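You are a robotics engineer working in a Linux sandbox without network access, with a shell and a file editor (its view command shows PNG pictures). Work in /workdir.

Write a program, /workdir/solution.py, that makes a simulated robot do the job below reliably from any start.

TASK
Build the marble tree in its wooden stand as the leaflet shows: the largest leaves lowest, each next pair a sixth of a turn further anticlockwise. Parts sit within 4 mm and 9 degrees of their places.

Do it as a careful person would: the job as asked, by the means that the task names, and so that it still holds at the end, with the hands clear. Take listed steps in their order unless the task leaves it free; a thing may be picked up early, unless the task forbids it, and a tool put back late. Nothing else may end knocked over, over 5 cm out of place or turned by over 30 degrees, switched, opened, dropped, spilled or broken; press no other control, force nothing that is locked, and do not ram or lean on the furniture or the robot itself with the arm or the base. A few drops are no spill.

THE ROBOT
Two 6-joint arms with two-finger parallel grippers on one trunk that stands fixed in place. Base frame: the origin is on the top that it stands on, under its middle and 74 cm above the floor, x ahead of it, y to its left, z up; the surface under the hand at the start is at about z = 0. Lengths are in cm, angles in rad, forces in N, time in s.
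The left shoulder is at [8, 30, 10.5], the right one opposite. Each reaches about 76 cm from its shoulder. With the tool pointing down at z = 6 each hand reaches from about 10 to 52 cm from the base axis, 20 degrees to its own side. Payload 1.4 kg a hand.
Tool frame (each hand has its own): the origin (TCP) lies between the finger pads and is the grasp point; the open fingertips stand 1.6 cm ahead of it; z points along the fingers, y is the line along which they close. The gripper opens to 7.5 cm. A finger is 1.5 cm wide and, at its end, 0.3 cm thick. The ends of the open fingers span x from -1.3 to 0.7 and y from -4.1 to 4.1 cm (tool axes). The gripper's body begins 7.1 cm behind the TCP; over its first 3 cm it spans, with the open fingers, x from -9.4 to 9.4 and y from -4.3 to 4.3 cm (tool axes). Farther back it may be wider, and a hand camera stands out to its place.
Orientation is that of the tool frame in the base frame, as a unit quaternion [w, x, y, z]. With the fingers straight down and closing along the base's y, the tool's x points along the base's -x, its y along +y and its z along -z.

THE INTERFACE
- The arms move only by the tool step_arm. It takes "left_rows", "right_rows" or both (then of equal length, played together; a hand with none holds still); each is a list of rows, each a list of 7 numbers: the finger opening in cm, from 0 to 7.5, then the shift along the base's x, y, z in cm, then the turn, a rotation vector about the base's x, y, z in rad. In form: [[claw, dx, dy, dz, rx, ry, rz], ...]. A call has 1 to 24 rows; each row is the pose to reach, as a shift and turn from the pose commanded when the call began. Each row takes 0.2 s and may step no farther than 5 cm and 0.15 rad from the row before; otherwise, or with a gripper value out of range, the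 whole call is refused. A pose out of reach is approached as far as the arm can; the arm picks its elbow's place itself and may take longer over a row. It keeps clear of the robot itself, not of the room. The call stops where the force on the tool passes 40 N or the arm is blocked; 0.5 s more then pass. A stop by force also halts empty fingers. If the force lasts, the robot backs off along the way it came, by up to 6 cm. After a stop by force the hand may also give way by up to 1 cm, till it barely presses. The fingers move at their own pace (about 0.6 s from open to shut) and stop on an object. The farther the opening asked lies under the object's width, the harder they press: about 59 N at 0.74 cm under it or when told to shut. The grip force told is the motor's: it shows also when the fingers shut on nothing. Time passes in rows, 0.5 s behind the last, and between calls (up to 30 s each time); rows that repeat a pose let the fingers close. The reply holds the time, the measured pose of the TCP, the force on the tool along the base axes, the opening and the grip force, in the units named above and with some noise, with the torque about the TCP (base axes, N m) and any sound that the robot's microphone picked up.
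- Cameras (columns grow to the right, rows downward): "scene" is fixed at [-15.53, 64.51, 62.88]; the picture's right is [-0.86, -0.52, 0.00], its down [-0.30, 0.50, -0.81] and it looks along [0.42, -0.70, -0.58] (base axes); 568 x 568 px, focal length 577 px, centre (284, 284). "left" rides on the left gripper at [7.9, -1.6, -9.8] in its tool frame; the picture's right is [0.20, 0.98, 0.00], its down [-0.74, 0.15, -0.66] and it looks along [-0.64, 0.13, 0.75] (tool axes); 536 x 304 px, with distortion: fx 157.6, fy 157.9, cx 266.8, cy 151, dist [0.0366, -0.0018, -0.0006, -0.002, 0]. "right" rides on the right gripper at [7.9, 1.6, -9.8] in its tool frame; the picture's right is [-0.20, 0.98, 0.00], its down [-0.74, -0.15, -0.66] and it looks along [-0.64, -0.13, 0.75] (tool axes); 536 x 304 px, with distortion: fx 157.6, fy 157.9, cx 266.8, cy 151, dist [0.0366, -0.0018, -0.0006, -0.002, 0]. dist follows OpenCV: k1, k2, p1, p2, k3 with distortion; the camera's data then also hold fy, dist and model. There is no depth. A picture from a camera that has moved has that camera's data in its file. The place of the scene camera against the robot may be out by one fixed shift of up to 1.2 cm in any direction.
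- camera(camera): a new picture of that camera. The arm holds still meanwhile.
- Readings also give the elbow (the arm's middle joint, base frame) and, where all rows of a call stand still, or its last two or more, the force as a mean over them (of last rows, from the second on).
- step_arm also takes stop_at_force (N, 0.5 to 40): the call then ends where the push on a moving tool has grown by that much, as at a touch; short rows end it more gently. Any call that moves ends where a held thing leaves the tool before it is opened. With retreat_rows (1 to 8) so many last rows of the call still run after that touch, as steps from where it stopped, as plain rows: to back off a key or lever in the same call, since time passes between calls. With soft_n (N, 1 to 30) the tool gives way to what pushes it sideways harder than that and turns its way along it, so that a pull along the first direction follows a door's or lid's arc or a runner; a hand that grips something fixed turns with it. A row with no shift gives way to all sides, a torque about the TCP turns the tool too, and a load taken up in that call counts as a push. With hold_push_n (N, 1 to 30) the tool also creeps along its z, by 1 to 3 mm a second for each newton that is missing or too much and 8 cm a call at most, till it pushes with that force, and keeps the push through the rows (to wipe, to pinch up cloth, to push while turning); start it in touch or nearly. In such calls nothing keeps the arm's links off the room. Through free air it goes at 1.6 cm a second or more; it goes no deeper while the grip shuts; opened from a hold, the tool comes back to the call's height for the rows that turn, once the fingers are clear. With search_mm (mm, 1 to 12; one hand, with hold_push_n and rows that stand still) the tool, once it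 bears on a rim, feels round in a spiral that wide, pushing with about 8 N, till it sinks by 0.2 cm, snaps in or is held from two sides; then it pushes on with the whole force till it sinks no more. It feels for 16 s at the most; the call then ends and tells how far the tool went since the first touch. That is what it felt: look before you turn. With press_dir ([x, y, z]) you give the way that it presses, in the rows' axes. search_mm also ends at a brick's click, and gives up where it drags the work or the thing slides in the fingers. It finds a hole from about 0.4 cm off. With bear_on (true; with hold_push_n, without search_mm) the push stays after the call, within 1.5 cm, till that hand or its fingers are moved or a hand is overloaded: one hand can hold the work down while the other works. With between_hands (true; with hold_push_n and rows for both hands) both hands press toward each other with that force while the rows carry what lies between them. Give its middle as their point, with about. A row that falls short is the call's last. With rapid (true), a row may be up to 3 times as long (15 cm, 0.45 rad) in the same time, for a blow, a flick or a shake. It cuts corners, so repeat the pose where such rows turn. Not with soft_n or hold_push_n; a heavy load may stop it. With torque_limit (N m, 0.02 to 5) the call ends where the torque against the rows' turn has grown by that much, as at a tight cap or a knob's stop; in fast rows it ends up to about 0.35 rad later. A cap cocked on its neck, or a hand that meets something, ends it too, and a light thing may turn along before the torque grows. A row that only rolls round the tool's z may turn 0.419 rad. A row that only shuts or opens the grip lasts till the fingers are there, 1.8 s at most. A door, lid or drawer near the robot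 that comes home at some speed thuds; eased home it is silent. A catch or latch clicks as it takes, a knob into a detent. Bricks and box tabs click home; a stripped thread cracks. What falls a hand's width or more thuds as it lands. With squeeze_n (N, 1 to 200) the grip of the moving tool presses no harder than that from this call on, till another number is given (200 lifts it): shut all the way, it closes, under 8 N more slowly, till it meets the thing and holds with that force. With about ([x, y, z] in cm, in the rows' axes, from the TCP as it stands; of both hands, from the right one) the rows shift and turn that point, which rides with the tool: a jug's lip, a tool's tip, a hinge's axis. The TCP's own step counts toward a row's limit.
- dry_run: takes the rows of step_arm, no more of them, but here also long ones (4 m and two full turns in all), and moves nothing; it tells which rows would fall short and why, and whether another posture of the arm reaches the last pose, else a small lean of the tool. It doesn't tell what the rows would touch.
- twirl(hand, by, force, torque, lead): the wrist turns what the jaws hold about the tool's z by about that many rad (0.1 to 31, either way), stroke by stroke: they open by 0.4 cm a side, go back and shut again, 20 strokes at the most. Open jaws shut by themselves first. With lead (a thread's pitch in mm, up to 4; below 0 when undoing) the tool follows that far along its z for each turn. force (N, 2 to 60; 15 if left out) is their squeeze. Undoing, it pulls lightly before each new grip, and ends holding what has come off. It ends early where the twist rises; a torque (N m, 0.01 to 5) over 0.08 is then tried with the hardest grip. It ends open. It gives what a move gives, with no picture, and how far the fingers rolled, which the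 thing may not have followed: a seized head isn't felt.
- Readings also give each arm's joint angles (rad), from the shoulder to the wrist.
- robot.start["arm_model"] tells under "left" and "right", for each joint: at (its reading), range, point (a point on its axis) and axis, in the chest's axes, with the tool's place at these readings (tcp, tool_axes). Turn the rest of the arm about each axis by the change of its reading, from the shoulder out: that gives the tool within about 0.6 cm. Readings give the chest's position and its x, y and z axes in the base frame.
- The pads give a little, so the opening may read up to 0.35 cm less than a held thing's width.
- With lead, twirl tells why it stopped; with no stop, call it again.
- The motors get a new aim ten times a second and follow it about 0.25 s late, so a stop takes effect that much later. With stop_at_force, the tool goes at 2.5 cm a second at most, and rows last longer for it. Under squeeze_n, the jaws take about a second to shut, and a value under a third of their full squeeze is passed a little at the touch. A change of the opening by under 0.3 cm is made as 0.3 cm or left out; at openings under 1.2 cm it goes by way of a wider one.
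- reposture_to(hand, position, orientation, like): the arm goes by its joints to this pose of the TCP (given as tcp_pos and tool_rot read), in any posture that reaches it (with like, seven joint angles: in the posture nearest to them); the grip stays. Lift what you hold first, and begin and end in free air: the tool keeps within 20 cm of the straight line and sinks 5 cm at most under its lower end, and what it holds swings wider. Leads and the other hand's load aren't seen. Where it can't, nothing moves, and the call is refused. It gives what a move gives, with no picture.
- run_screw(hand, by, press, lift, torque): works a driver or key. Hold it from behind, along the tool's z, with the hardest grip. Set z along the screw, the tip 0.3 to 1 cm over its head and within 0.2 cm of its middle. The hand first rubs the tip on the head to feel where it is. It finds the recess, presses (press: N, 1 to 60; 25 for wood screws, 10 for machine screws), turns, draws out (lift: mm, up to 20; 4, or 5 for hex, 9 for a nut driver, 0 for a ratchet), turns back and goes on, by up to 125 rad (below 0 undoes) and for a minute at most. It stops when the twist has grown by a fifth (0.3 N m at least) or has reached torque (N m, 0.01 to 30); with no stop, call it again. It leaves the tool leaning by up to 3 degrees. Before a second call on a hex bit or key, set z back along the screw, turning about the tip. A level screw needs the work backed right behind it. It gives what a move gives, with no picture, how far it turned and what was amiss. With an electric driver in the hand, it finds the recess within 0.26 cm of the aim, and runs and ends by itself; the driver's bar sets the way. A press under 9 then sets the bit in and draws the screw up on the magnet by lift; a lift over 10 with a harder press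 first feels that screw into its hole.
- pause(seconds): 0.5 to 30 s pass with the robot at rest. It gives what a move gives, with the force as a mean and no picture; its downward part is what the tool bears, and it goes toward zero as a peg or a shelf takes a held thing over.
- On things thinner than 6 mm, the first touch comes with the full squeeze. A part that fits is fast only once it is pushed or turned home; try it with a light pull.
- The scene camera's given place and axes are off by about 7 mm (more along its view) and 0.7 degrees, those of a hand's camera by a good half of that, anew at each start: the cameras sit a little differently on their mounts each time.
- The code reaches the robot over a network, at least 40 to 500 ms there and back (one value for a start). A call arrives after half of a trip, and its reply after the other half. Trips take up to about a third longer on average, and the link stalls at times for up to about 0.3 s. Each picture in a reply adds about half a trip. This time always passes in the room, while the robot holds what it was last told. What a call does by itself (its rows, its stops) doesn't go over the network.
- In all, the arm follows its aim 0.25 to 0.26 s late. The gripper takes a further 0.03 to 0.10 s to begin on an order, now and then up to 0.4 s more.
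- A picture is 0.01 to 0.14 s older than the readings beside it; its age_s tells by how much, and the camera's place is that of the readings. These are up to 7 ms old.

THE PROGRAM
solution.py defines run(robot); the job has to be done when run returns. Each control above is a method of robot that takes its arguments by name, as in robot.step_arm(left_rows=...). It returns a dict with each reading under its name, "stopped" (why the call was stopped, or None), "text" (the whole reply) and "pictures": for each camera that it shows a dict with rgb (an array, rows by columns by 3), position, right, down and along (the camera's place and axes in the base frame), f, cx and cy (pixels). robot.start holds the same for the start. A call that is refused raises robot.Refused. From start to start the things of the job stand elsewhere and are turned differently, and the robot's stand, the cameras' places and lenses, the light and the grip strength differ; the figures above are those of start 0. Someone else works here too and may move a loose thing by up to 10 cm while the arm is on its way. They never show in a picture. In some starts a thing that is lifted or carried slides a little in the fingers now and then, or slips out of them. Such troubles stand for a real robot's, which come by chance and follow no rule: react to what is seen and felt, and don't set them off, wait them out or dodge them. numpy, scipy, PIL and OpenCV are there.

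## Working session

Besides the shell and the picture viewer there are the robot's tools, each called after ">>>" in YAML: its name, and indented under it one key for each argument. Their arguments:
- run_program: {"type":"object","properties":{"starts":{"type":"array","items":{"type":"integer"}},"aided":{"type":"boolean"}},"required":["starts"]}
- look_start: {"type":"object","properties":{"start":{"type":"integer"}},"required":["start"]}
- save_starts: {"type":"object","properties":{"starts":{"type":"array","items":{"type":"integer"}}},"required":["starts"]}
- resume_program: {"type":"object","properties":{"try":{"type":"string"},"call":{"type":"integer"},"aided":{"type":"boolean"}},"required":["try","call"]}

Start 0 reads:
time: 0.0
left_tcp_pos: [39.56, 29.54, 11.75]
left_tool_rot: [-0.005, -0.001, 1.0, -0.003]
left_force: [0.0, -0.2, 0.4]
left_wrist_torque: [0.0, 0.0, -0.01]
left_grip_width: 7.51
left_gripper_force: 0.0
left_joint angles: [0.009, 0.429, 0.0, 1.332, 1.389, 1.564, 0.01]
left_elbow: [19.0, 29.9, 34.52]
right_tcp_pos: [39.72, -29.51, 12.36]
right_tool_rot: [-0.008, -0.002, 1.0, 0.004]
right_force: [-0.4, -0.6, 0.0]
right_wrist_torque: [-0.02, 0.0, 0.0]
right_grip_width: 7.51
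right_gripper_force: 0.3
right_joint angles: [0.01, 0.445, 0.0, 1.286, 1.426, 1.562, 0.007]
right_elbow: [19.41, -29.89, 34.32]
chest position: [-0.01, 0.0, 10.5]
chest axes: [[1.0, 0.0, 0.0], [0.0, 1.0, 0.0], [0.0, 0.0, 1.0]]
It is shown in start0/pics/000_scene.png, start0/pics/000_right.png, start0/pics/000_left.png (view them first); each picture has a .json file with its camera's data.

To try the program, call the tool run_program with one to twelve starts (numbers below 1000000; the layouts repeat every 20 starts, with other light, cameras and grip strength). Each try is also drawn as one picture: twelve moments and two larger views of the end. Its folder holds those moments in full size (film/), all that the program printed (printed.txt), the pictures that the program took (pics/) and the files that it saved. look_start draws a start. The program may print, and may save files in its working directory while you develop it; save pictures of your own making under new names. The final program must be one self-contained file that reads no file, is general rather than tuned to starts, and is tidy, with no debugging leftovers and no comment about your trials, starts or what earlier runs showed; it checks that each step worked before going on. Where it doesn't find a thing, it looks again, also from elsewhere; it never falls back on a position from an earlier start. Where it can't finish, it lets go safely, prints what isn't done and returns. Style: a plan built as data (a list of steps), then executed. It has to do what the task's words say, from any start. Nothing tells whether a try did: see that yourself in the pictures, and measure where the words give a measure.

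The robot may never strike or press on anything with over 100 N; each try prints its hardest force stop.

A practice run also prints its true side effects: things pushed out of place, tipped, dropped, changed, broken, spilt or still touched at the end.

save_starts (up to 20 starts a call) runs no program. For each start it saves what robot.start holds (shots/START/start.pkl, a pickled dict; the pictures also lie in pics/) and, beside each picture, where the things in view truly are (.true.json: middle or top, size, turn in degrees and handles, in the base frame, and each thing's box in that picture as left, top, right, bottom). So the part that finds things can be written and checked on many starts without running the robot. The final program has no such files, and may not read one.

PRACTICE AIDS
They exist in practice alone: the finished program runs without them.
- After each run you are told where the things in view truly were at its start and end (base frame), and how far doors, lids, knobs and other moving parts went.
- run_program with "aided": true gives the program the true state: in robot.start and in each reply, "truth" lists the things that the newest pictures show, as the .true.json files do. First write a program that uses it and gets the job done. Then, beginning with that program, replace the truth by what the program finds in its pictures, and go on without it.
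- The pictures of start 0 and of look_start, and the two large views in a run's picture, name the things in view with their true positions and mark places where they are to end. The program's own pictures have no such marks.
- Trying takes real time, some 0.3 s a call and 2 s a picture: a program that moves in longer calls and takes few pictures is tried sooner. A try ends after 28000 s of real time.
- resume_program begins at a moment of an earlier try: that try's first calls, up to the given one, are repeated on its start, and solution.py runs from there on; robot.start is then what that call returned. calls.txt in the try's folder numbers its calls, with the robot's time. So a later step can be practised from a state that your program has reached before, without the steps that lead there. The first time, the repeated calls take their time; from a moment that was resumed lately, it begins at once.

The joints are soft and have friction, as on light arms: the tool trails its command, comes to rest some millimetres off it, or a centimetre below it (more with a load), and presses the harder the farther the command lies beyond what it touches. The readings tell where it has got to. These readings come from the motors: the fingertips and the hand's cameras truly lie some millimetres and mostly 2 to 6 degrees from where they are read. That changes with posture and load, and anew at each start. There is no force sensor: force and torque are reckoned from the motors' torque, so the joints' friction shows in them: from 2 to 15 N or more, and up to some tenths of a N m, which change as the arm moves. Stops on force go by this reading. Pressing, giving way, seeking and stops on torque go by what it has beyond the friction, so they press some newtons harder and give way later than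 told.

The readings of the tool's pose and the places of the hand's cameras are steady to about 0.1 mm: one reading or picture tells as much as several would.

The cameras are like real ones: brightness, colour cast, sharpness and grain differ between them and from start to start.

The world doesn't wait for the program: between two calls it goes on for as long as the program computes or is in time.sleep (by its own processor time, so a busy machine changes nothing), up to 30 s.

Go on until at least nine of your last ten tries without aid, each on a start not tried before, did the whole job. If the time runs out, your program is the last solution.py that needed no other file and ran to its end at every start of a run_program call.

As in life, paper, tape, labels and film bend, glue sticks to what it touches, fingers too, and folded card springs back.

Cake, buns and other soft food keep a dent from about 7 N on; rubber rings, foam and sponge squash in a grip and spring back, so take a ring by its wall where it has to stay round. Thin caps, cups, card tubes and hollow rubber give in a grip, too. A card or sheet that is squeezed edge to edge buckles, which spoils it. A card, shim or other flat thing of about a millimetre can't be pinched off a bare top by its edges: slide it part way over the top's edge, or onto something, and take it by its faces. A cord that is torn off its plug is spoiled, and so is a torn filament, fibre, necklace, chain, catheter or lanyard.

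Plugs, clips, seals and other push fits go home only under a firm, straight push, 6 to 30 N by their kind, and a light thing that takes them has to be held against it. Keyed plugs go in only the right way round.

```bash
cd /workdir; ls -laR . | head -50; for f in start0/pics/*.json; do echo $f; cat $f; echo; done; nproc; free -g; python -V
```

```text
.:
total 16
drwxr-xr-x  4 agent agent 4096 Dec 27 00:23 .
drwxr-xr-x 22 root  root  4096 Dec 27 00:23 ..
drwxr-xr-x  2 agent agent 4096 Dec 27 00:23 pics
drwxr-xr-x  3 agent agent 4096 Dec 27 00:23 start0

./pics:
total 8
drwxr-xr-x 2 agent agent 4096 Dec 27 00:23 .
drwxr-xr-x 4 agent agent 4096 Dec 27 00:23 ..

./start0:
total 12
drwxr-xr-x 3 agent agent 4096 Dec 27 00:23 .
drwxr-xr-x 4 agent agent 4096 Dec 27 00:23 ..
drwxr-xr-x 2 agent agent 4096 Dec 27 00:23 pics

./start0/pics:
total 1020
drwxr-xr-x 2 agent agent   4096 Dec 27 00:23 .
drwxr-xr-x 3 agent agent   4096 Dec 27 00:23 ..
-rw-r--r-- 1 agent agent    275 Jan  1  1970 000_left.json
-rw-r--r-- 1 agent agent 211586 Jan  1  1970 000_left.png
-rw-r--r-- 1 agent agent    275 Jan  1  1970 000_right.json
-rw-r--r-- 1 agent agent 250141 Jan  1  1970 000_right.png
-rw-r--r-- 1 agent agent    196 Jan  1  1970 000_scene.json
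-rw-r--r-- 1 agent agent 556006 Jan  1  1970 000_scene.png
start0/pics/000_left.json
{"position": [31.71, 27.98, 21.64], "right": [-0.2051, 0.9787, -0.0039], "down": [0.7452, 0.1587, 0.6477], "along": [0.6345, 0.1299, -0.7619], "f": 157.6, "cx": 266.8, "cy": 151.0, "fy": 157.9, "dist": [0.0366, -0.0018, -0.0006, -0.002, 0], "model": "radial", "age_s": 0.026}
start0/pics/000_right.json
{"position": [32.03, -27.86, 22.18], "right": [0.1987, 0.9801, 0.0054], "down": [0.7501, -0.1556, 0.6428], "along": [0.6309, -0.1237, -0.766], "f": 157.6, "cx": 266.8, "cy": 151.0, "fy": 157.9, "dist": [0.0366, -0.0018, -0.0006, -0.002, 0], "model": "radial", "age_s": 0.035}
start0/pics/000_scene.json
{"position": [-15.53, 64.51, 62.88], "right": [-0.8562, -0.5167, 0.0], "down": [-0.3005, 0.498, -0.8135], "along": [0.4203, -0.6965, -0.5816], "f": 576.6, "cx": 284.0, "cy": 284.0, "age_s": 0.042}
2
               total        used        free      shared  buff/cache   available
Mem:               3           0           3           0           0           3
Swap:              0           0           0
Python 3.13.15
```

View /workdir/start0/pics/000_scene.png

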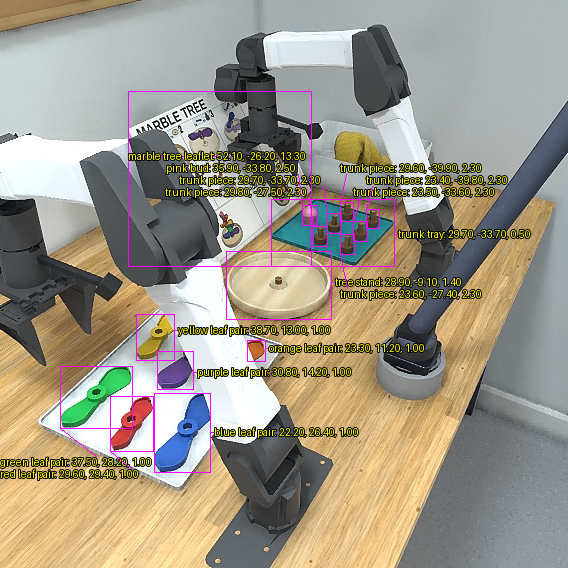

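View /workdir/start0/pics/000_right.png

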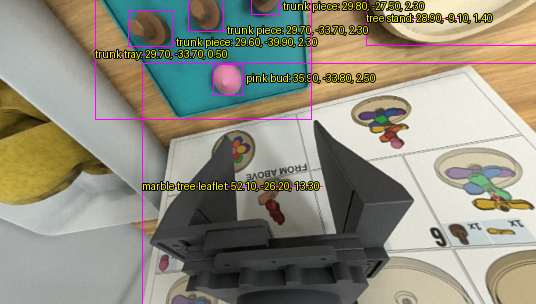

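View /workdir/start0/pics/000_left.png

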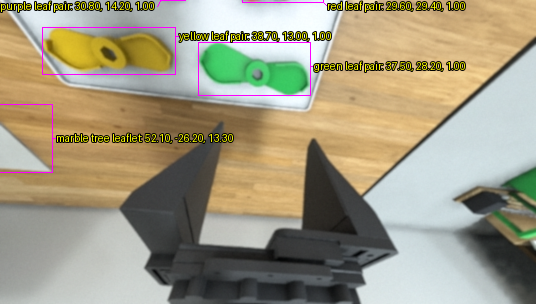

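>>> save_starts:
  starts: [0,1,2,3,4,5,6,7,8,9,10,11,12,13,14,15,16,17,18,19]

```text
shots/0: start.pkl, pics/000_scene.true.json, pics/000_right.true.json, pics/000_left.true.json
shots/1: start.pkl, pics/000_scene.true.json, pics/000_right.true.json, pics/000_left.true.json
shots/2: start.pkl, pics/000_scene.true.json, pics/000_right.true.json, pics/000_left.true.json
shots/3: start.pkl, pics/000_scene.true.json, pics/000_right.true.json, pics/000_left.true.json
shots/4: start.pkl, pics/000_scene.true.json, pics/000_right.true.json, pics/000_left.true.json
shots/5: start.pkl, pics/000_scene.true.json, pics/000_right.true.json, pics/000_left.true.json
shots/6: start.pkl, pics/000_scene.true.json, pics/000_right.true.json, pics/000_left.true.json
shots/7: start.pkl, pics/000_scene.true.json, pics/000_right.true.json, pics/000_left.true.json
shots/8: start.pkl, pics/000_scene.true.json, pics/000_right.true.json, pics/000_left.true.json
shots/9: start.pkl, pics/000_scene.true.json, pics/000_right.true.json, pics/000_left.true.json
shots/10: start.pkl, pics/000_scene.true.json, pics/000_right.true.json, pics/000_left.true.json
shots/11: start.pkl, pics/000_scene.true.json, pics/000_right.true.json, pics/000_left.true.json
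shots/12: start.pkl, pics/000_scene.true.json, pics/000_right.true.json, pics/000_left.true.json
shots/13: start.pkl, pics/000_scene.true.json, pics/000_right.true.json, pics/000_left.true.json
shots/14: start.pkl, pics/000_scene.true.json, pics/000_right.true.json, pics/000_left.true.json
shots/15: start.pkl, pics/000_scene.true.json, pics/000_right.true.json, pics/000_left.true.json
shots/16: start.pkl, pics/000_scene.true.json, pics/000_right.true.json, pics/000_left.true.json
shots/17: start.pkl, pics/000_scene.true.json, pics/000_right.true.json, pics/000_left.true.json
shots/18: start.pkl, pics/000_scene.true.json, pics/000_right.true.json, pics/000_left.true.json
shots/19: start.pkl, pics/000_scene.true.json, pics/000_right.true.json, pics/000_left.true.json
```

>>> look_start:
  start: 1

```text
time: 0.0
left_tcp_pos: [39.82, 29.52, 12.15]
left_tool_rot: [-0.001, 0.0, 1.0, -0.004]
left_force: [-0.3, -0.7, -0.4]
left_wrist_torque: [-0.02, 0.01, 0.0]
left_grip_width: 7.5
left_gripper_force: 0.1
left_joint angles: [0.009, 0.435, 0.0, 1.309, 1.401, 1.562, 0.009]
left_elbow: [19.1, 29.88, 34.52]
right_tcp_pos: [39.53, -29.56, 12.57]
right_tool_rot: [-0.01, -0.001, 1.0, 0.004]
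right_force: [0.9, 0.4, 0.2]
right_wrist_torque: [-0.02, 0.01, -0.01]
right_grip_width: 7.5
right_gripper_force: 0.1
right_joint angles: [0.009, 0.44, 0.0, 1.286, 1.435, 1.564, 0.009]
right_elbow: [19.29, -29.89, 34.4]
chest position: [-0.0, -0.0, 10.5]
chest axes: [[1.0, 0.0, 0.0], [0.0, 1.0, 0.0], [0.0, 0.0, 1.0]]
pictures: runs/002_start1/pics/000_scene.png, runs/002_start1/pics/000_right.png, runs/002_start1/pics/000_left.png
```

```bash
cd /workdir; ls -R shots/0; cat shots/0/pics/000_scene.true.json; echo; python -c "
import pickle,pprint
d=pickle.load(open('shots/0/start.pkl','rb'))
for k,v in d.items():
    if k=='pictures':
        for c,p in v.items(): print(c,{a:(b if a!='rgb' else b.shape) for a,b in p.items()})
    else: print(k, repr(v))
"; pip list 2>/dev/null
```

```text
shots/0:
pics
start.pkl

shots/0/pics:
000_left.json
000_left.png
000_left.true.json
000_right.json
000_right.png
000_right.true.json
000_scene.json
000_scene.png
000_scene.true.json
{"time_s": 0.0, "things": [{"name": "tree stand", "centre": [28.9, -9.1, 1.4], "size": [19.0, 19.3, 2.7], "yaw": -83.0, "tilt": 0, "foot_top_z": [0.0, 2.7], "box": [226, 251, 331, 319]}, {"name": "trunk piece", "centre": [23.6, -27.4, 2.3], "size": [2.8, 2.8, 3.7], "yaw": -86.0, "tilt": 0, "foot_top_z": [0.4, 4.1], "box": [340, 234, 354, 254]}, {"name": "purple leaf pair", "centre": [30.8, 14.2, 1.0], "size": [15.4, 4.7, 1.2], "yaw": -88.0, "tilt": 0, "foot_top_z": [0.4, 1.6], "box": [157, 351, 193, 389]}, {"name": "trunk piece", "centre": [23.5, -33.6, 2.3], "size": [2.8, 2.8, 3.7], "yaw": -105.0, "tilt": 0, "foot_top_z": [0.4, 4.1], "box": [353, 221, 367, 241]}, {"name": "blue leaf pair", "centre": [22.2, 26.4, 1.0], "size": [14.2, 4.4, 1.2], "yaw": -81.0, "tilt": 0, "foot_top_z": [0.4, 1.6], "box": [154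, 393, 210, 472]}, {"name": "trunk piece", "centre": [23.4, -39.8, 2.3], "size": [2.8, 2.8, 3.7], "yaw": -69.0, "tilt": 0, "foot_top_z": [0.4, 4.1], "box": [366, 209, 379, 228]}, {"name": "green leaf pair", "centre": [37.5, 28.2, 1.0], "size": [13.0, 4.0, 1.2], "yaw": -90.0, "tilt": 0, "foot_top_z": [0.4, 1.6], "box": [60, 366, 132, 428]}, {"name": "trunk piece", "centre": [29.8, -27.5, 2.3], "size": [2.8, 2.8, 3.7], "yaw": -82.0, "tilt": 0, "foot_top_z": [0.4, 4.1], "box": [313, 226, 327, 246]}, {"name": "yellow leaf pair", "centre": [38.7, 13.0, 1.0], "size": [11.8, 3.6, 1.2], "yaw": -79.0, "tilt": 0, "foot_top_z": [0.4, 1.6], "box": [136, 314, 174, 360]}, {"name": "trunk piece", "centre": [29.7, -33.7, 2.3], "size": [2.8, 2.8, 3.7], "yaw": -97.0, "tilt": 0, "foot_top_z": [0.4, 4.1], "box": [327, 213, 341, 233]}, {"name": "orange leaf pair", "centre": [23.3, 11.2, 1.0], "size": [10.6, 3.2, 1.2], "yaw": -92.0, "tilt": 0, "foot_top_z": [0.4, 1.6], "box": [247, 340, 265, 361]}, {"name": "trunk piece", "centre": [29.6, -39.9, 2.3], "size": [2.8, 2.8, 3.7], "yaw": -74.0, "tilt": 0, "foot_top_z": [0.4, 4.1], "box": [340, 202, 353, 221]}, {"name": "red leaf pair", "centre": [29.6, 29.4, 1.0], "size": [9.4, 2.8, 1.2], "yaw": -77.0, "tilt": 0, "foot_top_z": [0.4, 1.6], "box": [110, 396, 153, 451]}, {"name": "pink bud", "centre": [35.9, -33.8, 2.5], "size": [3.3, 3.3, 4.1], "yaw": -81.0, "tilt": 0, "foot_top_z": [0.4, 4.5], "box": [302, 205, 317, 225]}, {"name": "marble tree leaflet", "centre": [52.1, -26.2, 13.3], "size": [42.0, 19.3, 26.5], "yaw": -90.0, "tilt": 0, "foot_top_z": [0.0, 26.5], "box": [128, 91, 311, 266]}, {"name": "trunk tray", "centre": [29.7, -33.7, 0.5], "size": [20.0, 20.0, 0.9], "yaw": -91.0, "tilt": 0, "foot_top_z": [0.0, 0.9], "box": [271, 199, 394, 266]}]}
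stopped None
text 'time: 0.0\nleft_tcp_pos: [39.56, 29.54, 11.75]\nleft_tool_rot: [-0.005, -0.001, 1.0, -0.003]\nleft_force: [0.0, -0.2, 0.4]\nleft_wrist_torque: [0.0, 0.0, -0.01]\nleft_grip_width: 7.51\nleft_gripper_force: 0.0\nleft_joint angles: [0.009, 0.429, 0.0, 1.332, 1.389, 1.564, 0.01]\nleft_elbow: [19.0, 29.9, 34.52]\nright_tcp_pos: [39.72, -29.51, 12.36]\nright_tool_rot: [-0.008, -0.002, 1.0, 0.004]\nright_force: [-0.4, -0.6, 0.0]\nright_wrist_torque: [-0.02, 0.0, 0.0]\nright_grip_width: 7.51\nright_gripper_force: 0.3\nright_joint angles: [0.01, 0.445, 0.0, 1.286, 1.426, 1.562, 0.007]\nright_elbow: [19.41, -29.89, 34.32]\nchest position: [-0.01, 0.0, 10.5]\nchest axes: [[1.0, 0.0, 0.0], [0.0, 1.0, 0.0], [0.0, 0.0, 1.0]]'
time 0.0
left_tcp_pos [39.56, 29.54, 11.75]
left_tool_rot [-0.005, -0.001, 1.0, -0.003]
left_force [0.0, -0.2, 0.4]
left_wrist_torque [0.0, 0.0, -0.01]
left_grip_width 7.51
left_gripper_force 0.0
left_joint angles [0.009, 0.429, 0.0, 1.332, 1.389, 1.564, 0.01]
left_elbow [19.0, 29.9, 34.52]
right_tcp_pos [39.72, -29.51, 12.36]
right_tool_rot [-0.008, -0.002, 1.0, 0.004]
right_force [-0.4, -0.6, 0.0]
right_wrist_torque [-0.02, 0.0, 0.0]
right_grip_width 7.51
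right_gripper_force 0.3
right_joint angles [0.01, 0.445, 0.0, 1.286, 1.426, 1.562, 0.007]
right_elbow [19.41, -29.89, 34.32]
chest position [-0.01, 0.0, 10.5]
chest axes [[1.0, 0.0, 0.0], [0.0, 1.0, 0.0], [0.0, 0.0, 1.0]]
scene {'position': array([-15.53,  64.51,  62.88]), 'right': array([-0.8562, -0.5167,  0.    ]), 'down': array([-0.3005,  0.498 , -0.8135]), 'along': array([ 0.4203, -0.6965, -0.5816]), 'f': 576.6, 'cx': 284.0, 'cy': 284.0, 'age_s': 0.042, 'rgb': (568, 568, 3)}
right {'position': array([ 32.03, -27.86,  22.18]), 'right': array([0.1987, 0.9801, 0.0054]), 'down': array([ 0.7501, -0.1556,  0.6428]), 'along': array([ 0.6309, -0.1237, -0.766 ]), 'f': 157.6, 'cx': 266.8, 'cy': 151.0, 'fy': 157.9, 'dist': array([ 0.0366, -0.0018, -0.0006, -0.002 ,  0.    ]), 'model': 'radial', 'age_s': 0.035, 'rgb': (304, 536, 3)}
left {'position': array([31.71, 27.98, 21.64]), 'right': array([-0.2051,  0.9787, -0.0039]), 'down': array([0.7452, 0.1587, 0.6477]), 'along': array([ 0.6345,  0.1299, -0.7619]), 'f': 157.6, 'cx': 266.8, 'cy': 151.0, 'fy': 157.9, 'dist': array([ 0.0366, -0.0018, -0.0006, -0.002 ,  0.    ]), 'model': 'radial', 'age_s': 0.026, 'rgb': (304, 536, 3)}
arm_model {'left': {'at': [0.00873, 0.43005, 0.0, 1.33169, 1.38981, 1.56364, 0.00977], 'range': [[-2.58309, 3.01942], [-1.53589, 2.05949], [0.0, 0.0], [0.03491, 3.05433], [-1.53589, 1.53589], [0.03491, 3.10669], [-2.05949, 2.05949]], 'point': [[6.0, 30.0, -4.09], [8.0, 29.98, 0.0], [8.0, 29.98, 0.0], [19.0, 29.88, 24.0], [44.2, 29.67, 25.24], [48.07, 29.64, 17.8], [44.09, 29.65, 14.31]], 'axis': [[0.0, 0.0, -1.0], [0.0087, 1.0, 0.0], [0.0, 0.0, 0.0], [0.0087, 1.0, 0.0], [0.0087, 1.0, 0.0], [0.9999, -0.0087, -0.01], [0.0101, 0.007, 0.9999]], 'slides': [False, False, False, False, False, False, False], 'tcp':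 [39.56, 29.55, 1.26], 'tool_axes': [[-1.0, -0.0012, 0.0101], [-0.0013, 1.0, -0.007], [-0.0101, -0.007, -0.9999]]}, 'right': {'at': [0.00977, 0.44541, 0.0, 1.28683, 1.42524, 1.56224, 0.00646], 'range': [[-2.58309, 3.01942], [-1.53589, 2.05949], [0.0, 0.0], [0.03491, 3.05433], [-1.53589, 1.53589], [0.03491, 3.10669], [-2.05949, 2.05949]], 'point': [[6.0, -30.0, -4.09], [8.0, -29.98, 0.0], [8.0, -29.98, 0.0], [19.37, -29.87, 23.83], [44.52, -29.62, 25.81], [48.35, -29.58, 18.35], [44.35, -29.59, 14.88]], 'axis': [[0.0, 0.0, 1.0], [-0.0098, 1.0, 0.0], [0.0, 0.0, 0.0], [-0.0098, 1.0, 0.0], [-0.0098, 1.0, 0.0], [-0.9998, -0.0098, 0.0158], [-0.0159, 0.0083, -0.9998]], 'slides': [False, False, False, False, False, False, False], 'tcp': [39.74, -29.5, 1.85], 'tool_axes': [[-0.9999, -0.0034, 0.0159], [-0.0033, 1.0, 0.0084], [-0.0159, 0.0083, -0.9998]]}}
```

View /workdir/runs/002_start1/pics/000_scene.png

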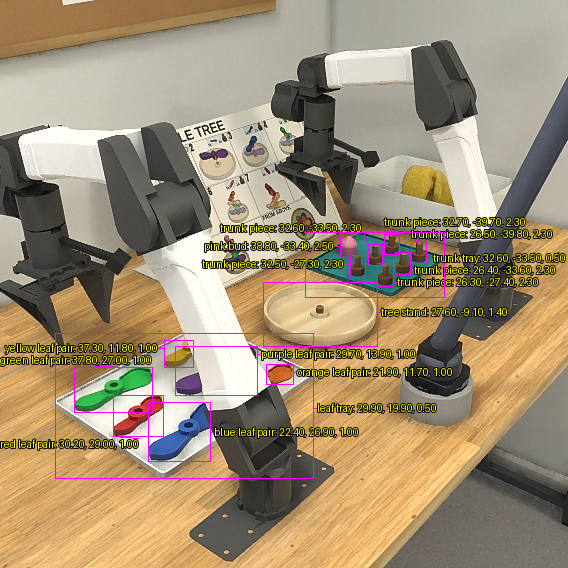

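```bash
cd /workdir; mkdir -p tools view; cat > tools/sheet.py <<'E'
import sys, cv2, numpy as np
def sheet(files,out,cols,scale=1.0,labels=None):
    ims=[cv2.imread(f) if isinstance(f,str) else f for f in files]
    ims=[cv2.resize(i,None,fx=scale,fy=scale,interpolation=cv2.INTER_AREA if scale<1 else cv2.INTER_CUBIC) for i in ims]
    h=max(i.shape[0] for i in ims); w=max(i.shape[1] for i in ims)
    rows=(len(ims)+cols-1)//cols
    S=np.zeros((rows*h,cols*w,3),np.uint8)
    for k,i in enumerate(ims):
        r,c=divmod(k,cols); S[r*h:r*h+i.shape[0],c*w:c*w+i.shape[1]]=i
        t=labels[k] if labels else (files[k][-28:] if isinstance(files[k],str) else str(k))
        cv2.putText(S,t,(c*w+3,r*h+14),cv2.FONT_HERSHEY_SIMPLEX,0.45,(0,0,255),1)
    cv2.imwrite(out,S)
if __name__=='__main__':
    sheet(sys.argv[4:],sys.argv[1],int(sys.argv[2]),float(sys.argv[3]))
E
python tools/sheet.py view/s1.png 4 0.8 $(for i in $(seq 0 11); do echo shots/$i/pics/000_scene.png; done)
python tools/sheet.py view/s2.png 4 0.8 $(for i in $(seq 12 19); do echo shots/$i/pics/000_scene.png; done)
python - <<'E'
import json
for s in range(20):
    T={}
    for c in ['scene','left','right']:
        for t in json.load(open(f'shots/{s}/pics/000_{c}.true.json'))['things']:
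            T[(t['name'],tuple(t['centre']))]=t
    print(s, json.load(open(f'shots/{s}/pics/000_scene.json'))['position'])
    for k in sorted(T):
        t=T[k]
        if t['name']!='trunk piece': print('   ',t['name'],t['centre'],t['size'],t['yaw'])
    print('    trunks',[(t['centre'][:2],t['yaw']) for t in T.values() if t['name']=='trunk piece'])
    if s>5: break
E
```

```text
0 [-15.53, 64.51, 62.88]
    blue leaf pair [22.2, 26.4, 1.0] [14.2, 4.4, 1.2] -81.0
    green leaf pair [37.5, 28.2, 1.0] [13.0, 4.0, 1.2] -90.0
    marble tree leaflet [52.1, -26.2, 13.3] [42.0, 19.3, 26.5] -90.0
    orange leaf pair [23.3, 11.2, 1.0] [10.6, 3.2, 1.2] -92.0
    pink bud [35.9, -33.8, 2.5] [3.3, 3.3, 4.1] -81.0
    purple leaf pair [30.8, 14.2, 1.0] [15.4, 4.7, 1.2] -88.0
    red leaf pair [29.6, 29.4, 1.0] [9.4, 2.8, 1.2] -77.0
    tree stand [28.9, -9.1, 1.4] [19.0, 19.3, 2.7] -83.0
    trunk tray [29.7, -33.7, 0.5] [20.0, 20.0, 0.9] -91.0
    yellow leaf pair [38.7, 13.0, 1.0] [11.8, 3.6, 1.2] -79.0
    trunks [([23.6, -27.4], -86.0), ([23.5, -33.6], -105.0), ([23.4, -39.8], -69.0), ([29.8, -27.5], -82.0), ([29.7, -33.7], -97.0), ([29.6, -39.9], -74.0)]
1 [-42.65, 84.33, 65.7]
    blue leaf pair [22.4, 26.9, 1.0] [14.2, 4.4, 1.2] -88.0
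    green leaf pair [37.8, 27.0, 1.0] [13.0, 4.0, 1.2] -97.0
    leaf tray [29.9, 19.9, 0.5] [30.0, 24.0, 0.9] -92.0
    orange leaf pair [21.9, 11.7, 1.0] [10.6, 3.2, 1.2] -99.0
    pink bud [38.8, -33.4, 2.5] [3.3, 3.3, 4.1] -79.0
    purple leaf pair [29.7, 13.9, 1.0] [15.4, 4.7, 1.2] -95.0
    red leaf pair [30.2, 29.0, 1.0] [9.4, 2.8, 1.2] -84.0
    tree stand [27.6, -9.1, 1.4] [19.0, 19.3, 2.7] -94.0
    trunk tray [32.6, -33.5, 0.5] [20.0, 20.0, 0.9] -89.0
    yellow leaf pair [37.3, 11.8, 1.0] [11.8, 3.6, 1.2] -86.0
    trunks [([26.3, -27.4], -84.0), ([26.4, -33.6], -103.0), ([26.5, -39.8], -67.0), ([32.5, -27.3], -80.0), ([32.6, -33.5], -95.0), ([32.7, -39.7], -72.0)]
2 [-8.18, -0.61, 61.27]
    blue leaf pair [23.2, 28.1, 1.0] [14.2, 4.4, 1.2] -90.0
    green leaf pair [38.6, 27.7, 1.0] [13.0, 4.0, 1.2] -99.0
    leaf tray [30.5, 20.9, 0.5] [30.0, 24.0, 0.9] -94.0
    orange leaf pair [22.3, 12.9, 1.0] [10.6, 3.2, 1.2] -101.0
    pink bud [37.1, -33.2, 2.5] [3.3, 3.3, 4.1] -90.0
    purple leaf pair [30.1, 14.8, 1.0] [15.4, 4.7, 1.2] -97.0
    red leaf pair [31.0, 30.0, 1.0] [9.4, 2.8, 1.2] -86.0
    tree stand [28.0, -7.6, 1.4] [19.0, 19.3, 2.7] -95.0
    trunk tray [31.0, -32.1, 0.5] [20.0, 20.0, 0.9] -100.0
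    yellow leaf pair [37.7, 12.5, 1.0] [11.8, 3.6, 1.2] -88.0
    trunks [([25.9, -25.0], -95.0), ([24.9, -31.1], -114.0), ([23.8, -37.2], -78.0), ([32.1, -26.0], -91.0), ([31.0, -32.1], -106.0), ([29.9, -38.2], -83.0)]
3 [-15.77, 78.8, 151.24]
    blue leaf pair [23.3, 26.7, 1.0] [14.2, 4.4, 1.2] -86.0
    green leaf pair [38.7, 27.3, 1.0] [13.0, 4.0, 1.2] -95.0
    marble tree leaflet [56.4, -23.0, 13.3] [42.0, 19.3, 26.5] -99.0
    orange leaf pair [23.3, 11.5, 1.0] [10.6, 3.2, 1.2] -97.0
    pink bud [37.6, -36.6, 2.5] [3.3, 3.3, 4.1] -80.0
    purple leaf pair [31.0, 13.9, 1.0] [15.4, 4.7, 1.2] -93.0
    red leaf pair [31.0, 29.1, 1.0] [9.4, 2.8, 1.2] -82.0
    tree stand [29.4, -8.3, 1.4] [19.0, 19.3, 2.7] -86.0
    trunk tray [31.4, -36.6, 0.5] [20.0, 20.0, 0.9] -90.0
    yellow leaf pair [38.7, 12.1, 1.0] [11.8, 3.6, 1.2] -84.0
    trunks [([25.3, -30.3], -85.0), ([25.2, -36.5], -104.0), ([25.2, -42.7], -68.0), ([31.5, -30.4], -81.0), ([31.4, -36.6], -96.0), ([31.4, -42.8], -73.0)]
4 [-30.77, 89.12, 76.41]
    blue leaf pair [22.1, 25.8, 1.0] [14.2, 4.4, 1.2] -83.0
    green leaf pair [37.5, 27.1, 1.0] [13.0, 4.0, 1.2] -92.0
    marble tree leaflet [55.0, -24.8, 13.3] [42.0, 19.3, 26.5] -87.0
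    orange leaf pair [22.8, 10.6, 1.0] [10.6, 3.2, 1.2] -94.0
    pink bud [34.9, -34.1, 2.5] [3.3, 3.3, 4.1] -69.0
    purple leaf pair [30.4, 13.4, 1.0] [15.4, 4.7, 1.2] -90.0
    red leaf pair [29.7, 28.6, 1.0] [9.4, 2.8, 1.2] -79.0
    tree stand [28.8, -7.7, 1.4] [19.0, 19.3, 2.7] -179.0
    trunk tray [28.8, -35.3, 0.5] [20.0, 20.0, 0.9] -79.0
    yellow leaf pair [38.1, 11.9, 1.0] [11.8, 3.6, 1.2] -81.0
    trunks [([21.5, -30.3], -74.0), ([22.7, -36.4], -93.0), ([23.8, -42.5], -57.0), ([27.6, -29.2], -70.0), ([28.8, -35.3], -85.0), ([29.9, -41.4], -62.0)]
5 [-31.2, 30.07, 78.64]
    blue leaf pair [16.7, 21.1, 1.0] [14.2, 4.4, 1.2] -82.0
    green leaf pair [32.1, 22.8, 1.0] [13.0, 4.0, 1.2] -91.0
    orange leaf pair [17.8, 6.0, 1.0] [10.6, 3.2, 1.2] -93.0
    pink bud [30.1, -37.2, 2.5] [3.3, 3.3, 4.1] -66.0
    purple leaf pair [25.3, 8.9, 1.0] [15.4, 4.7, 1.2] -89.0
    red leaf pair [24.3, 24.1, 1.0] [9.4, 2.8, 1.2] -78.0
    shirt basket [31.5, -65.5, 4.5] [30.0, 23.0, 9.0] 180.0
    tree stand [24.6, -13.8, 1.4] [19.0, 19.3, 2.7] -83.0
    trunk tray [24.1, -38.7, 0.5] [20.0, 20.0, 0.9] -76.0
    yellow leaf pair [33.1, 7.6, 1.0] [11.8, 3.6, 1.2] -80.0
    trunks [([16.6, -34.3], -71.0), ([18.1, -40.3], -90.0), ([19.6, -46.3], -54.0), ([22.6, -32.7], -67.0), ([24.1, -38.7], -82.0), ([25.7, -44.7], -59.0)]
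6 [-32.08, 79.91, 85.3]
    blue leaf pair [22.6, 26.4, 1.0] [14.2, 4.4, 1.2] -88.0
    green leaf pair [38.0, 26.4, 1.0] [13.0, 4.0, 1.2] -97.0
    leaf tray [30.0, 19.4, 0.5] [30.0, 24.0, 0.9] -92.0
    orange leaf pair [22.0, 11.2, 1.0] [10.6, 3.2, 1.2] -99.0
    pink bud [34.2, -36.1, 2.5] [3.3, 3.3, 4.1] -79.0
    purple leaf pair [29.8, 13.3, 1.0] [15.4, 4.7, 1.2] -95.0
    red leaf pair [30.4, 28.5, 1.0] [9.4, 2.8, 1.2] -84.0
    tree stand [32.3, -9.0, 1.4] [19.0, 19.3, 2.7] -94.0
    trunk tray [28.0, -36.2, 0.5] [20.0, 20.0, 0.9] -89.0
    yellow leaf pair [37.4, 11.2, 1.0] [11.8, 3.6, 1.2] -86.0
    trunks [([21.7, -30.1], -84.0), ([21.8, -36.3], -103.0), ([21.9, -42.5], -67.0), ([27.9, -30.0], -80.0), ([28.0, -36.2], -95.0), ([28.1, -42.4], -72.0)]
```

View /workdir/view/s1.png

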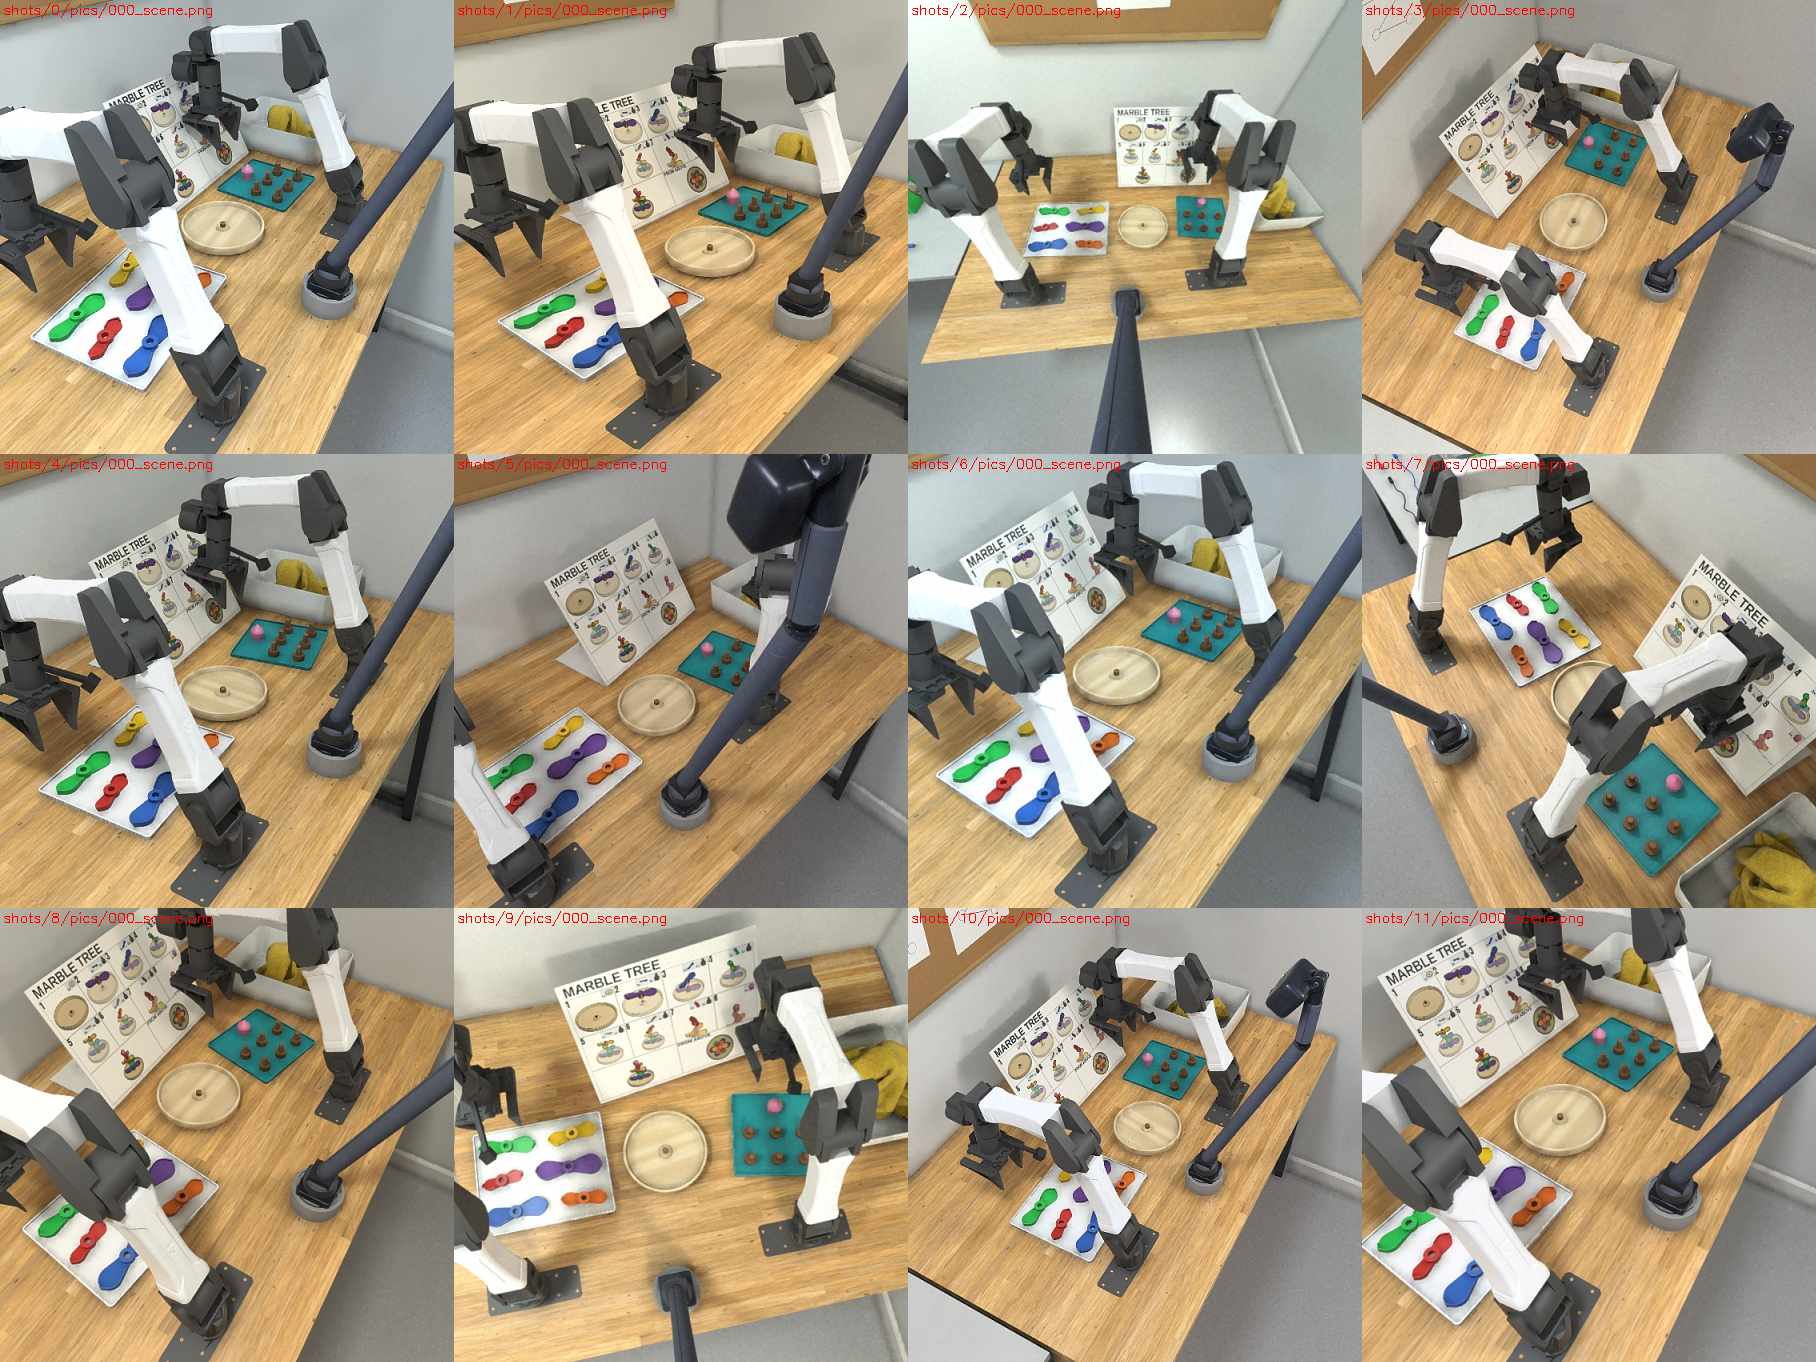

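View /workdir/view/s2.png

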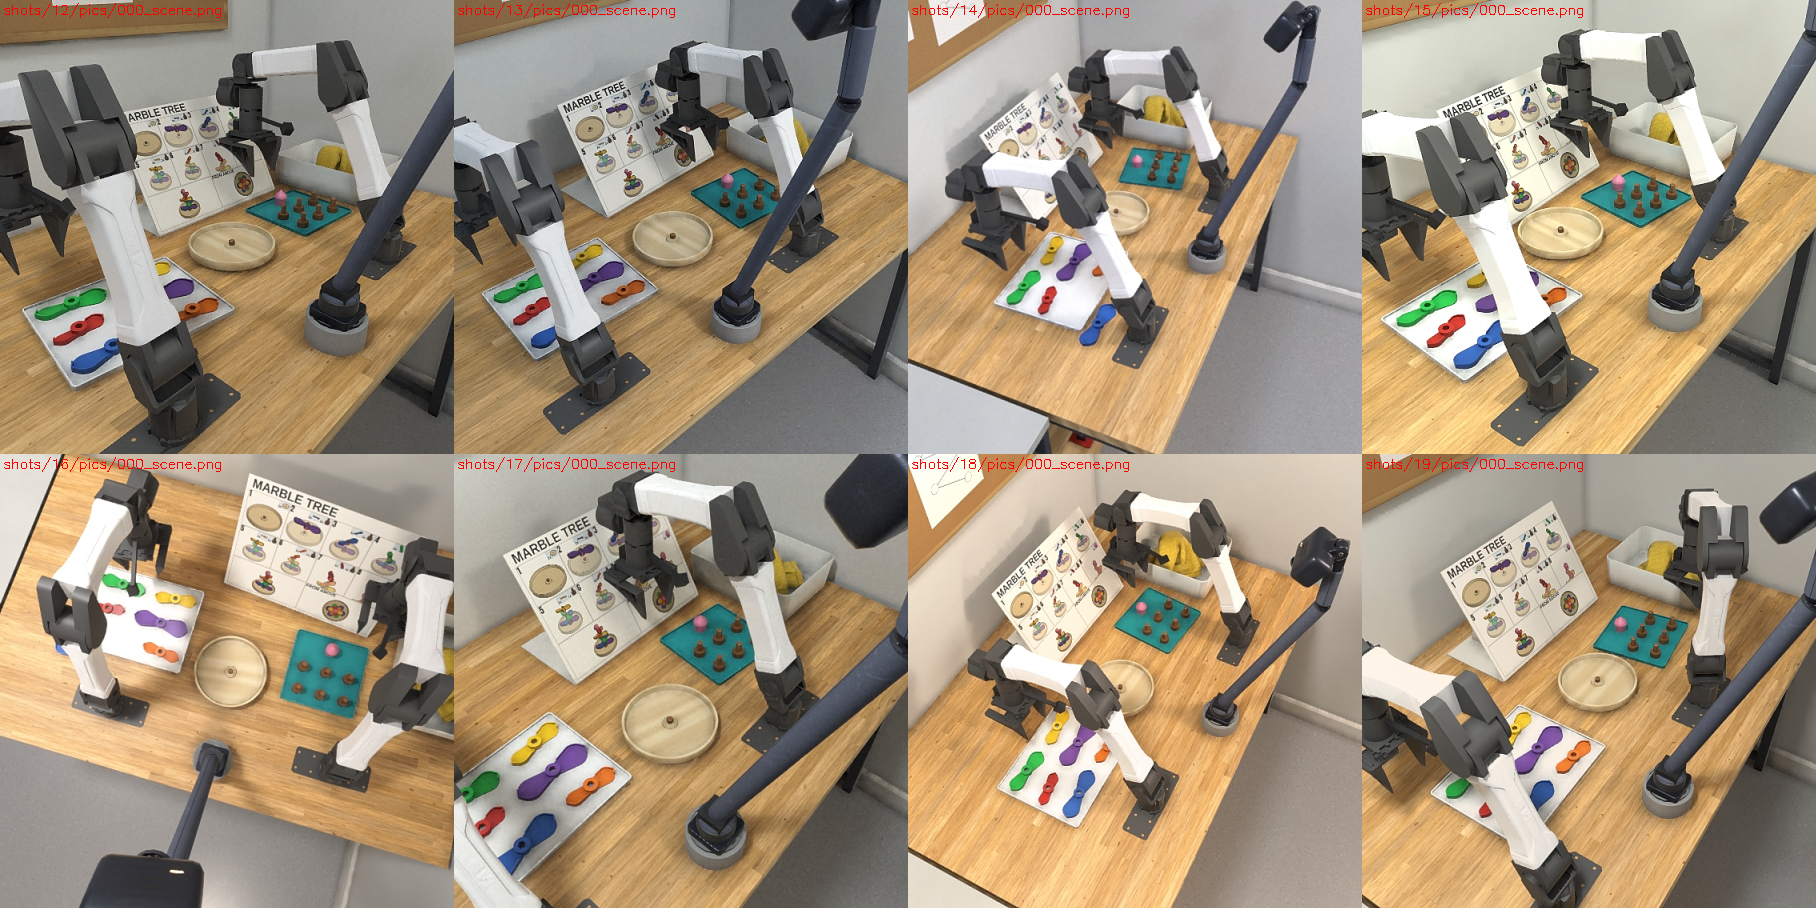

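```bash
cd /workdir; python - <<'E'
import json,pickle
for s in range(20):
    T={}
    for c in ['scene','left','right']:
        for t in json.load(open(f'shots/{s}/pics/000_{c}.true.json'))['things']:
            T[t['name']]=t
    d=pickle.load(open(f'shots/{s}/start.pkl','rb'))
    f=lambda n:(T[n]['centre'][:2],T[n]['yaw']) if n in T else None
    print(s,'stand',f('tree stand'),'purple',f('purple leaf pair'),'bud',f('pink bud'),'leaflet',f('marble tree leaflet'), 'L',d['left_tcp_pos'],d['pictures']['left']['f'],d['pictures']['left']['rgb'].shape, d['pictures']['left'].get('dist'), d['arm_model']['left']['point'][0], d['pictures']['scene']['rgb'].shape)
E
python -c "import numpy,scipy,cv2,PIL;print(numpy.__version__,scipy.__version__,cv2.__version__)"; python -c "import matplotlib"; python -c "import mujoco"
```

```text
0 stand ([28.9, -9.1], -83.0) purple ([30.8, 14.2], -88.0) bud ([35.9, -33.8], -81.0) leaflet ([52.1, -26.2], -90.0) L [39.56, 29.54, 11.75] 157.6 (304, 536, 3) [ 0.0366 -0.0018 -0.0006 -0.002   0.    ] [6.0, 30.0, -4.09] (568, 568, 3)
1 stand ([27.6, -9.1], -94.0) purple ([29.7, 13.9], -95.0) bud ([38.8, -33.4], -79.0) leaflet None L [39.82, 29.52, 12.15] 157.6 (304, 536, 3) [ 0.0366 -0.0018 -0.0006 -0.002   0.    ] [6.0, 30.0, -4.09] (568, 568, 3)
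2 stand ([28.0, -7.6], -95.0) purple ([30.1, 14.8], -97.0) bud ([37.1, -33.2], -90.0) leaflet None L [39.63, 29.54, 12.09] 157.6 (304, 536, 3) [ 0.0366 -0.0018 -0.0006 -0.002   0.    ] [6.0, 30.0, -4.09] (568, 568, 3)
3 stand ([29.4, -8.3], -86.0) purple ([31.0, 13.9], -93.0) bud ([37.6, -36.6], -80.0) leaflet ([56.4, -23.0], -99.0) L [39.72, 29.56, 12.61] 157.6 (304, 536, 3) [ 0.0366 -0.0018 -0.0006 -0.002   0.    ] [6.0, 30.0, -4.09] (568, 568, 3)
4 stand ([28.8, -7.7], -179.0) purple ([30.4, 13.4], -90.0) bud ([34.9, -34.1], -69.0) leaflet ([55.0, -24.8], -87.0) L [39.81, 29.61, 10.69] 157.6 (304, 536, 3) [ 0.0366 -0.0018 -0.0006 -0.002   0.    ] [6.0, 30.0, -4.09] (568, 568, 3)
5 stand ([24.6, -13.8], -83.0) purple ([25.3, 8.9], -89.0) bud ([30.1, -37.2], -66.0) leaflet None L [39.59, 29.61, 12.09] 157.6 (304, 536, 3) [ 0.0366 -0.0018 -0.0006 -0.002   0.    ] [6.0, 30.0, -4.09] (568, 568, 3)
6 stand ([32.3, -9.0], -94.0) purple ([29.8, 13.3], -95.0) bud ([34.2, -36.1], -79.0) leaflet None L [39.61, 29.55, 12.71] 157.6 (304, 536, 3) [ 0.0366 -0.0018 -0.0006 -0.002   0.    ] [6.0, 30.0, -4.09] (568, 568, 3)
7 stand ([32.2, -6.8], -94.0) purple ([31.0, 13.9], -93.0) bud ([34.9, -34.1], -72.0) leaflet ([56.5, -23.5], -92.0) L [39.61, 29.56, 12.73] 157.6 (304, 536, 3) [ 0.0366 -0.0018 -0.0006 -0.002   0.    ] [6.0, 30.0, -4.09] (568, 568, 3)
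8 stand ([34.1, -10.7], -91.0) purple ([30.3, 14.8], -100.0) bud ([36.4, -35.7], -92.0) leaflet None L [39.61, 29.54, 12.96] 157.6 (304, 536, 3) [ 0.0366 -0.0018 -0.0006 -0.002   0.    ] [6.0, 30.0, -4.09] (568, 568, 3)
9 stand ([30.0, -3.4], -80.0) purple ([31.0, 18.9], -93.0) bud ([35.3, -30.5], -91.0) leaflet None L [39.71, 29.58, 12.68] 157.6 (304, 536, 3) [ 0.0366 -0.0018 -0.0006 -0.002   0.    ] [6.0, 30.0, -4.09] (568, 568, 3)
10 stand ([21.5, -8.4], -7.0) purple ([25.7, 14.8], -92.0) bud ([34.7, -33.3], -80.0) leaflet None L [39.57, 29.56, 11.99] 157.6 (304, 536, 3) [ 0.0366 -0.0018 -0.0006 -0.002   0.    ] [6.0, 30.0, -4.09] (568, 568, 3)
11 stand ([28.7, -7.2], -88.0) purple ([29.0, 14.7], -98.0) bud ([35.3, -34.8], -88.0) leaflet None L [39.65, 29.48, 12.97] 157.6 (304, 536, 3) [ 0.0366 -0.0018 -0.0006 -0.002   0.    ] [6.0, 30.0, -4.09] (568, 568, 3)
12 stand ([32.0, -9.6], -179.0) purple ([29.4, 13.5], -101.0) bud ([39.2, -36.8], -83.0) leaflet ([57.3, -23.9], -92.0) L [39.59, 29.52, 12.12] 157.6 (304, 536, 3) [ 0.0366 -0.0018 -0.0006 -0.002   0.    ] [6.0, 30.0, -4.09] (568, 568, 3)
13 stand ([28.6, -8.6], -173.0) purple ([30.2, 13.4], -96.0) bud ([36.5, -35.5], -85.0) leaflet None L [39.66, 29.55, 12.81] 157.6 (304, 536, 3) [ 0.0366 -0.0018 -0.0006 -0.002   0.    ] [6.0, 30.0, -4.09] (568, 568, 3)
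14 stand ([30.1, -8.3], 2.0) purple ([31.8, 14.5], -92.0) bud ([34.8, -34.7], -70.0) leaflet None L [39.67, 29.58, 12.74] 157.6 (304, 536, 3) [ 0.0366 -0.0018 -0.0006 -0.002   0.    ] [6.0, 30.0, -4.09] (568, 568, 3)
15 stand ([33.8, -7.8], -2.0) purple ([29.0, 14.5], -96.0) bud ([36.1, -34.0], -88.0) leaflet None L [39.65, 29.55, 11.56] 157.6 (304, 536, 3) [ 0.0366 -0.0018 -0.0006 -0.002   0.    ] [6.0, 30.0, -4.09] (568, 568, 3)
16 stand ([23.2, 2.0], 99.0) purple ([31.0, 23.9], -93.0) bud ([36.3, -22.4], -80.0) leaflet None L [39.65, 29.6, 12.65] 157.6 (304, 536, 3) [ 0.0366 -0.0018 -0.0006 -0.002   0.    ] [6.0, 30.0, -4.09] (568, 568, 3)
17 stand ([22.0, -13.6], -104.0) purple ([31.0, 8.9], -93.0) bud ([36.1, -40.4], -87.0) leaflet ([54.5, -29.6], -90.0) L [39.7, 29.54, 12.1] 157.6 (304, 536, 3) [ 0.0366 -0.0018 -0.0006 -0.002   0.    ] [6.0, 30.0, -4.09] (568, 568, 3)
18 stand ([29.2, 3.1], -93.0) purple ([31.0, 23.9], -93.0) bud ([37.6, -26.7], -86.0) leaflet None L [39.75, 29.59, 12.09] 157.6 (304, 536, 3) [ 0.0366 -0.0018 -0.0006 -0.002   0.    ] [6.0, 30.0, -4.09] (568, 568, 3)
19 stand ([29.5, -20.5], -89.0) purple ([29.2, 4.2], -93.0) bud ([35.8, -42.2], -72.0) leaflet None L [39.7, 29.6, 12.99] 157.6 (304, 536, 3) [ 0.0366 -0.0018 -0.0006 -0.002   0.    ] [6.0, 30.0, -4.09] (568, 568, 3)
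2.3.5 1.16.1 4.12.0Traceback (most recent call last):
  File "<string>", line 1, in <module>
    import matplotlib
ModuleNotFoundError: No module named 'matplotlib'
```

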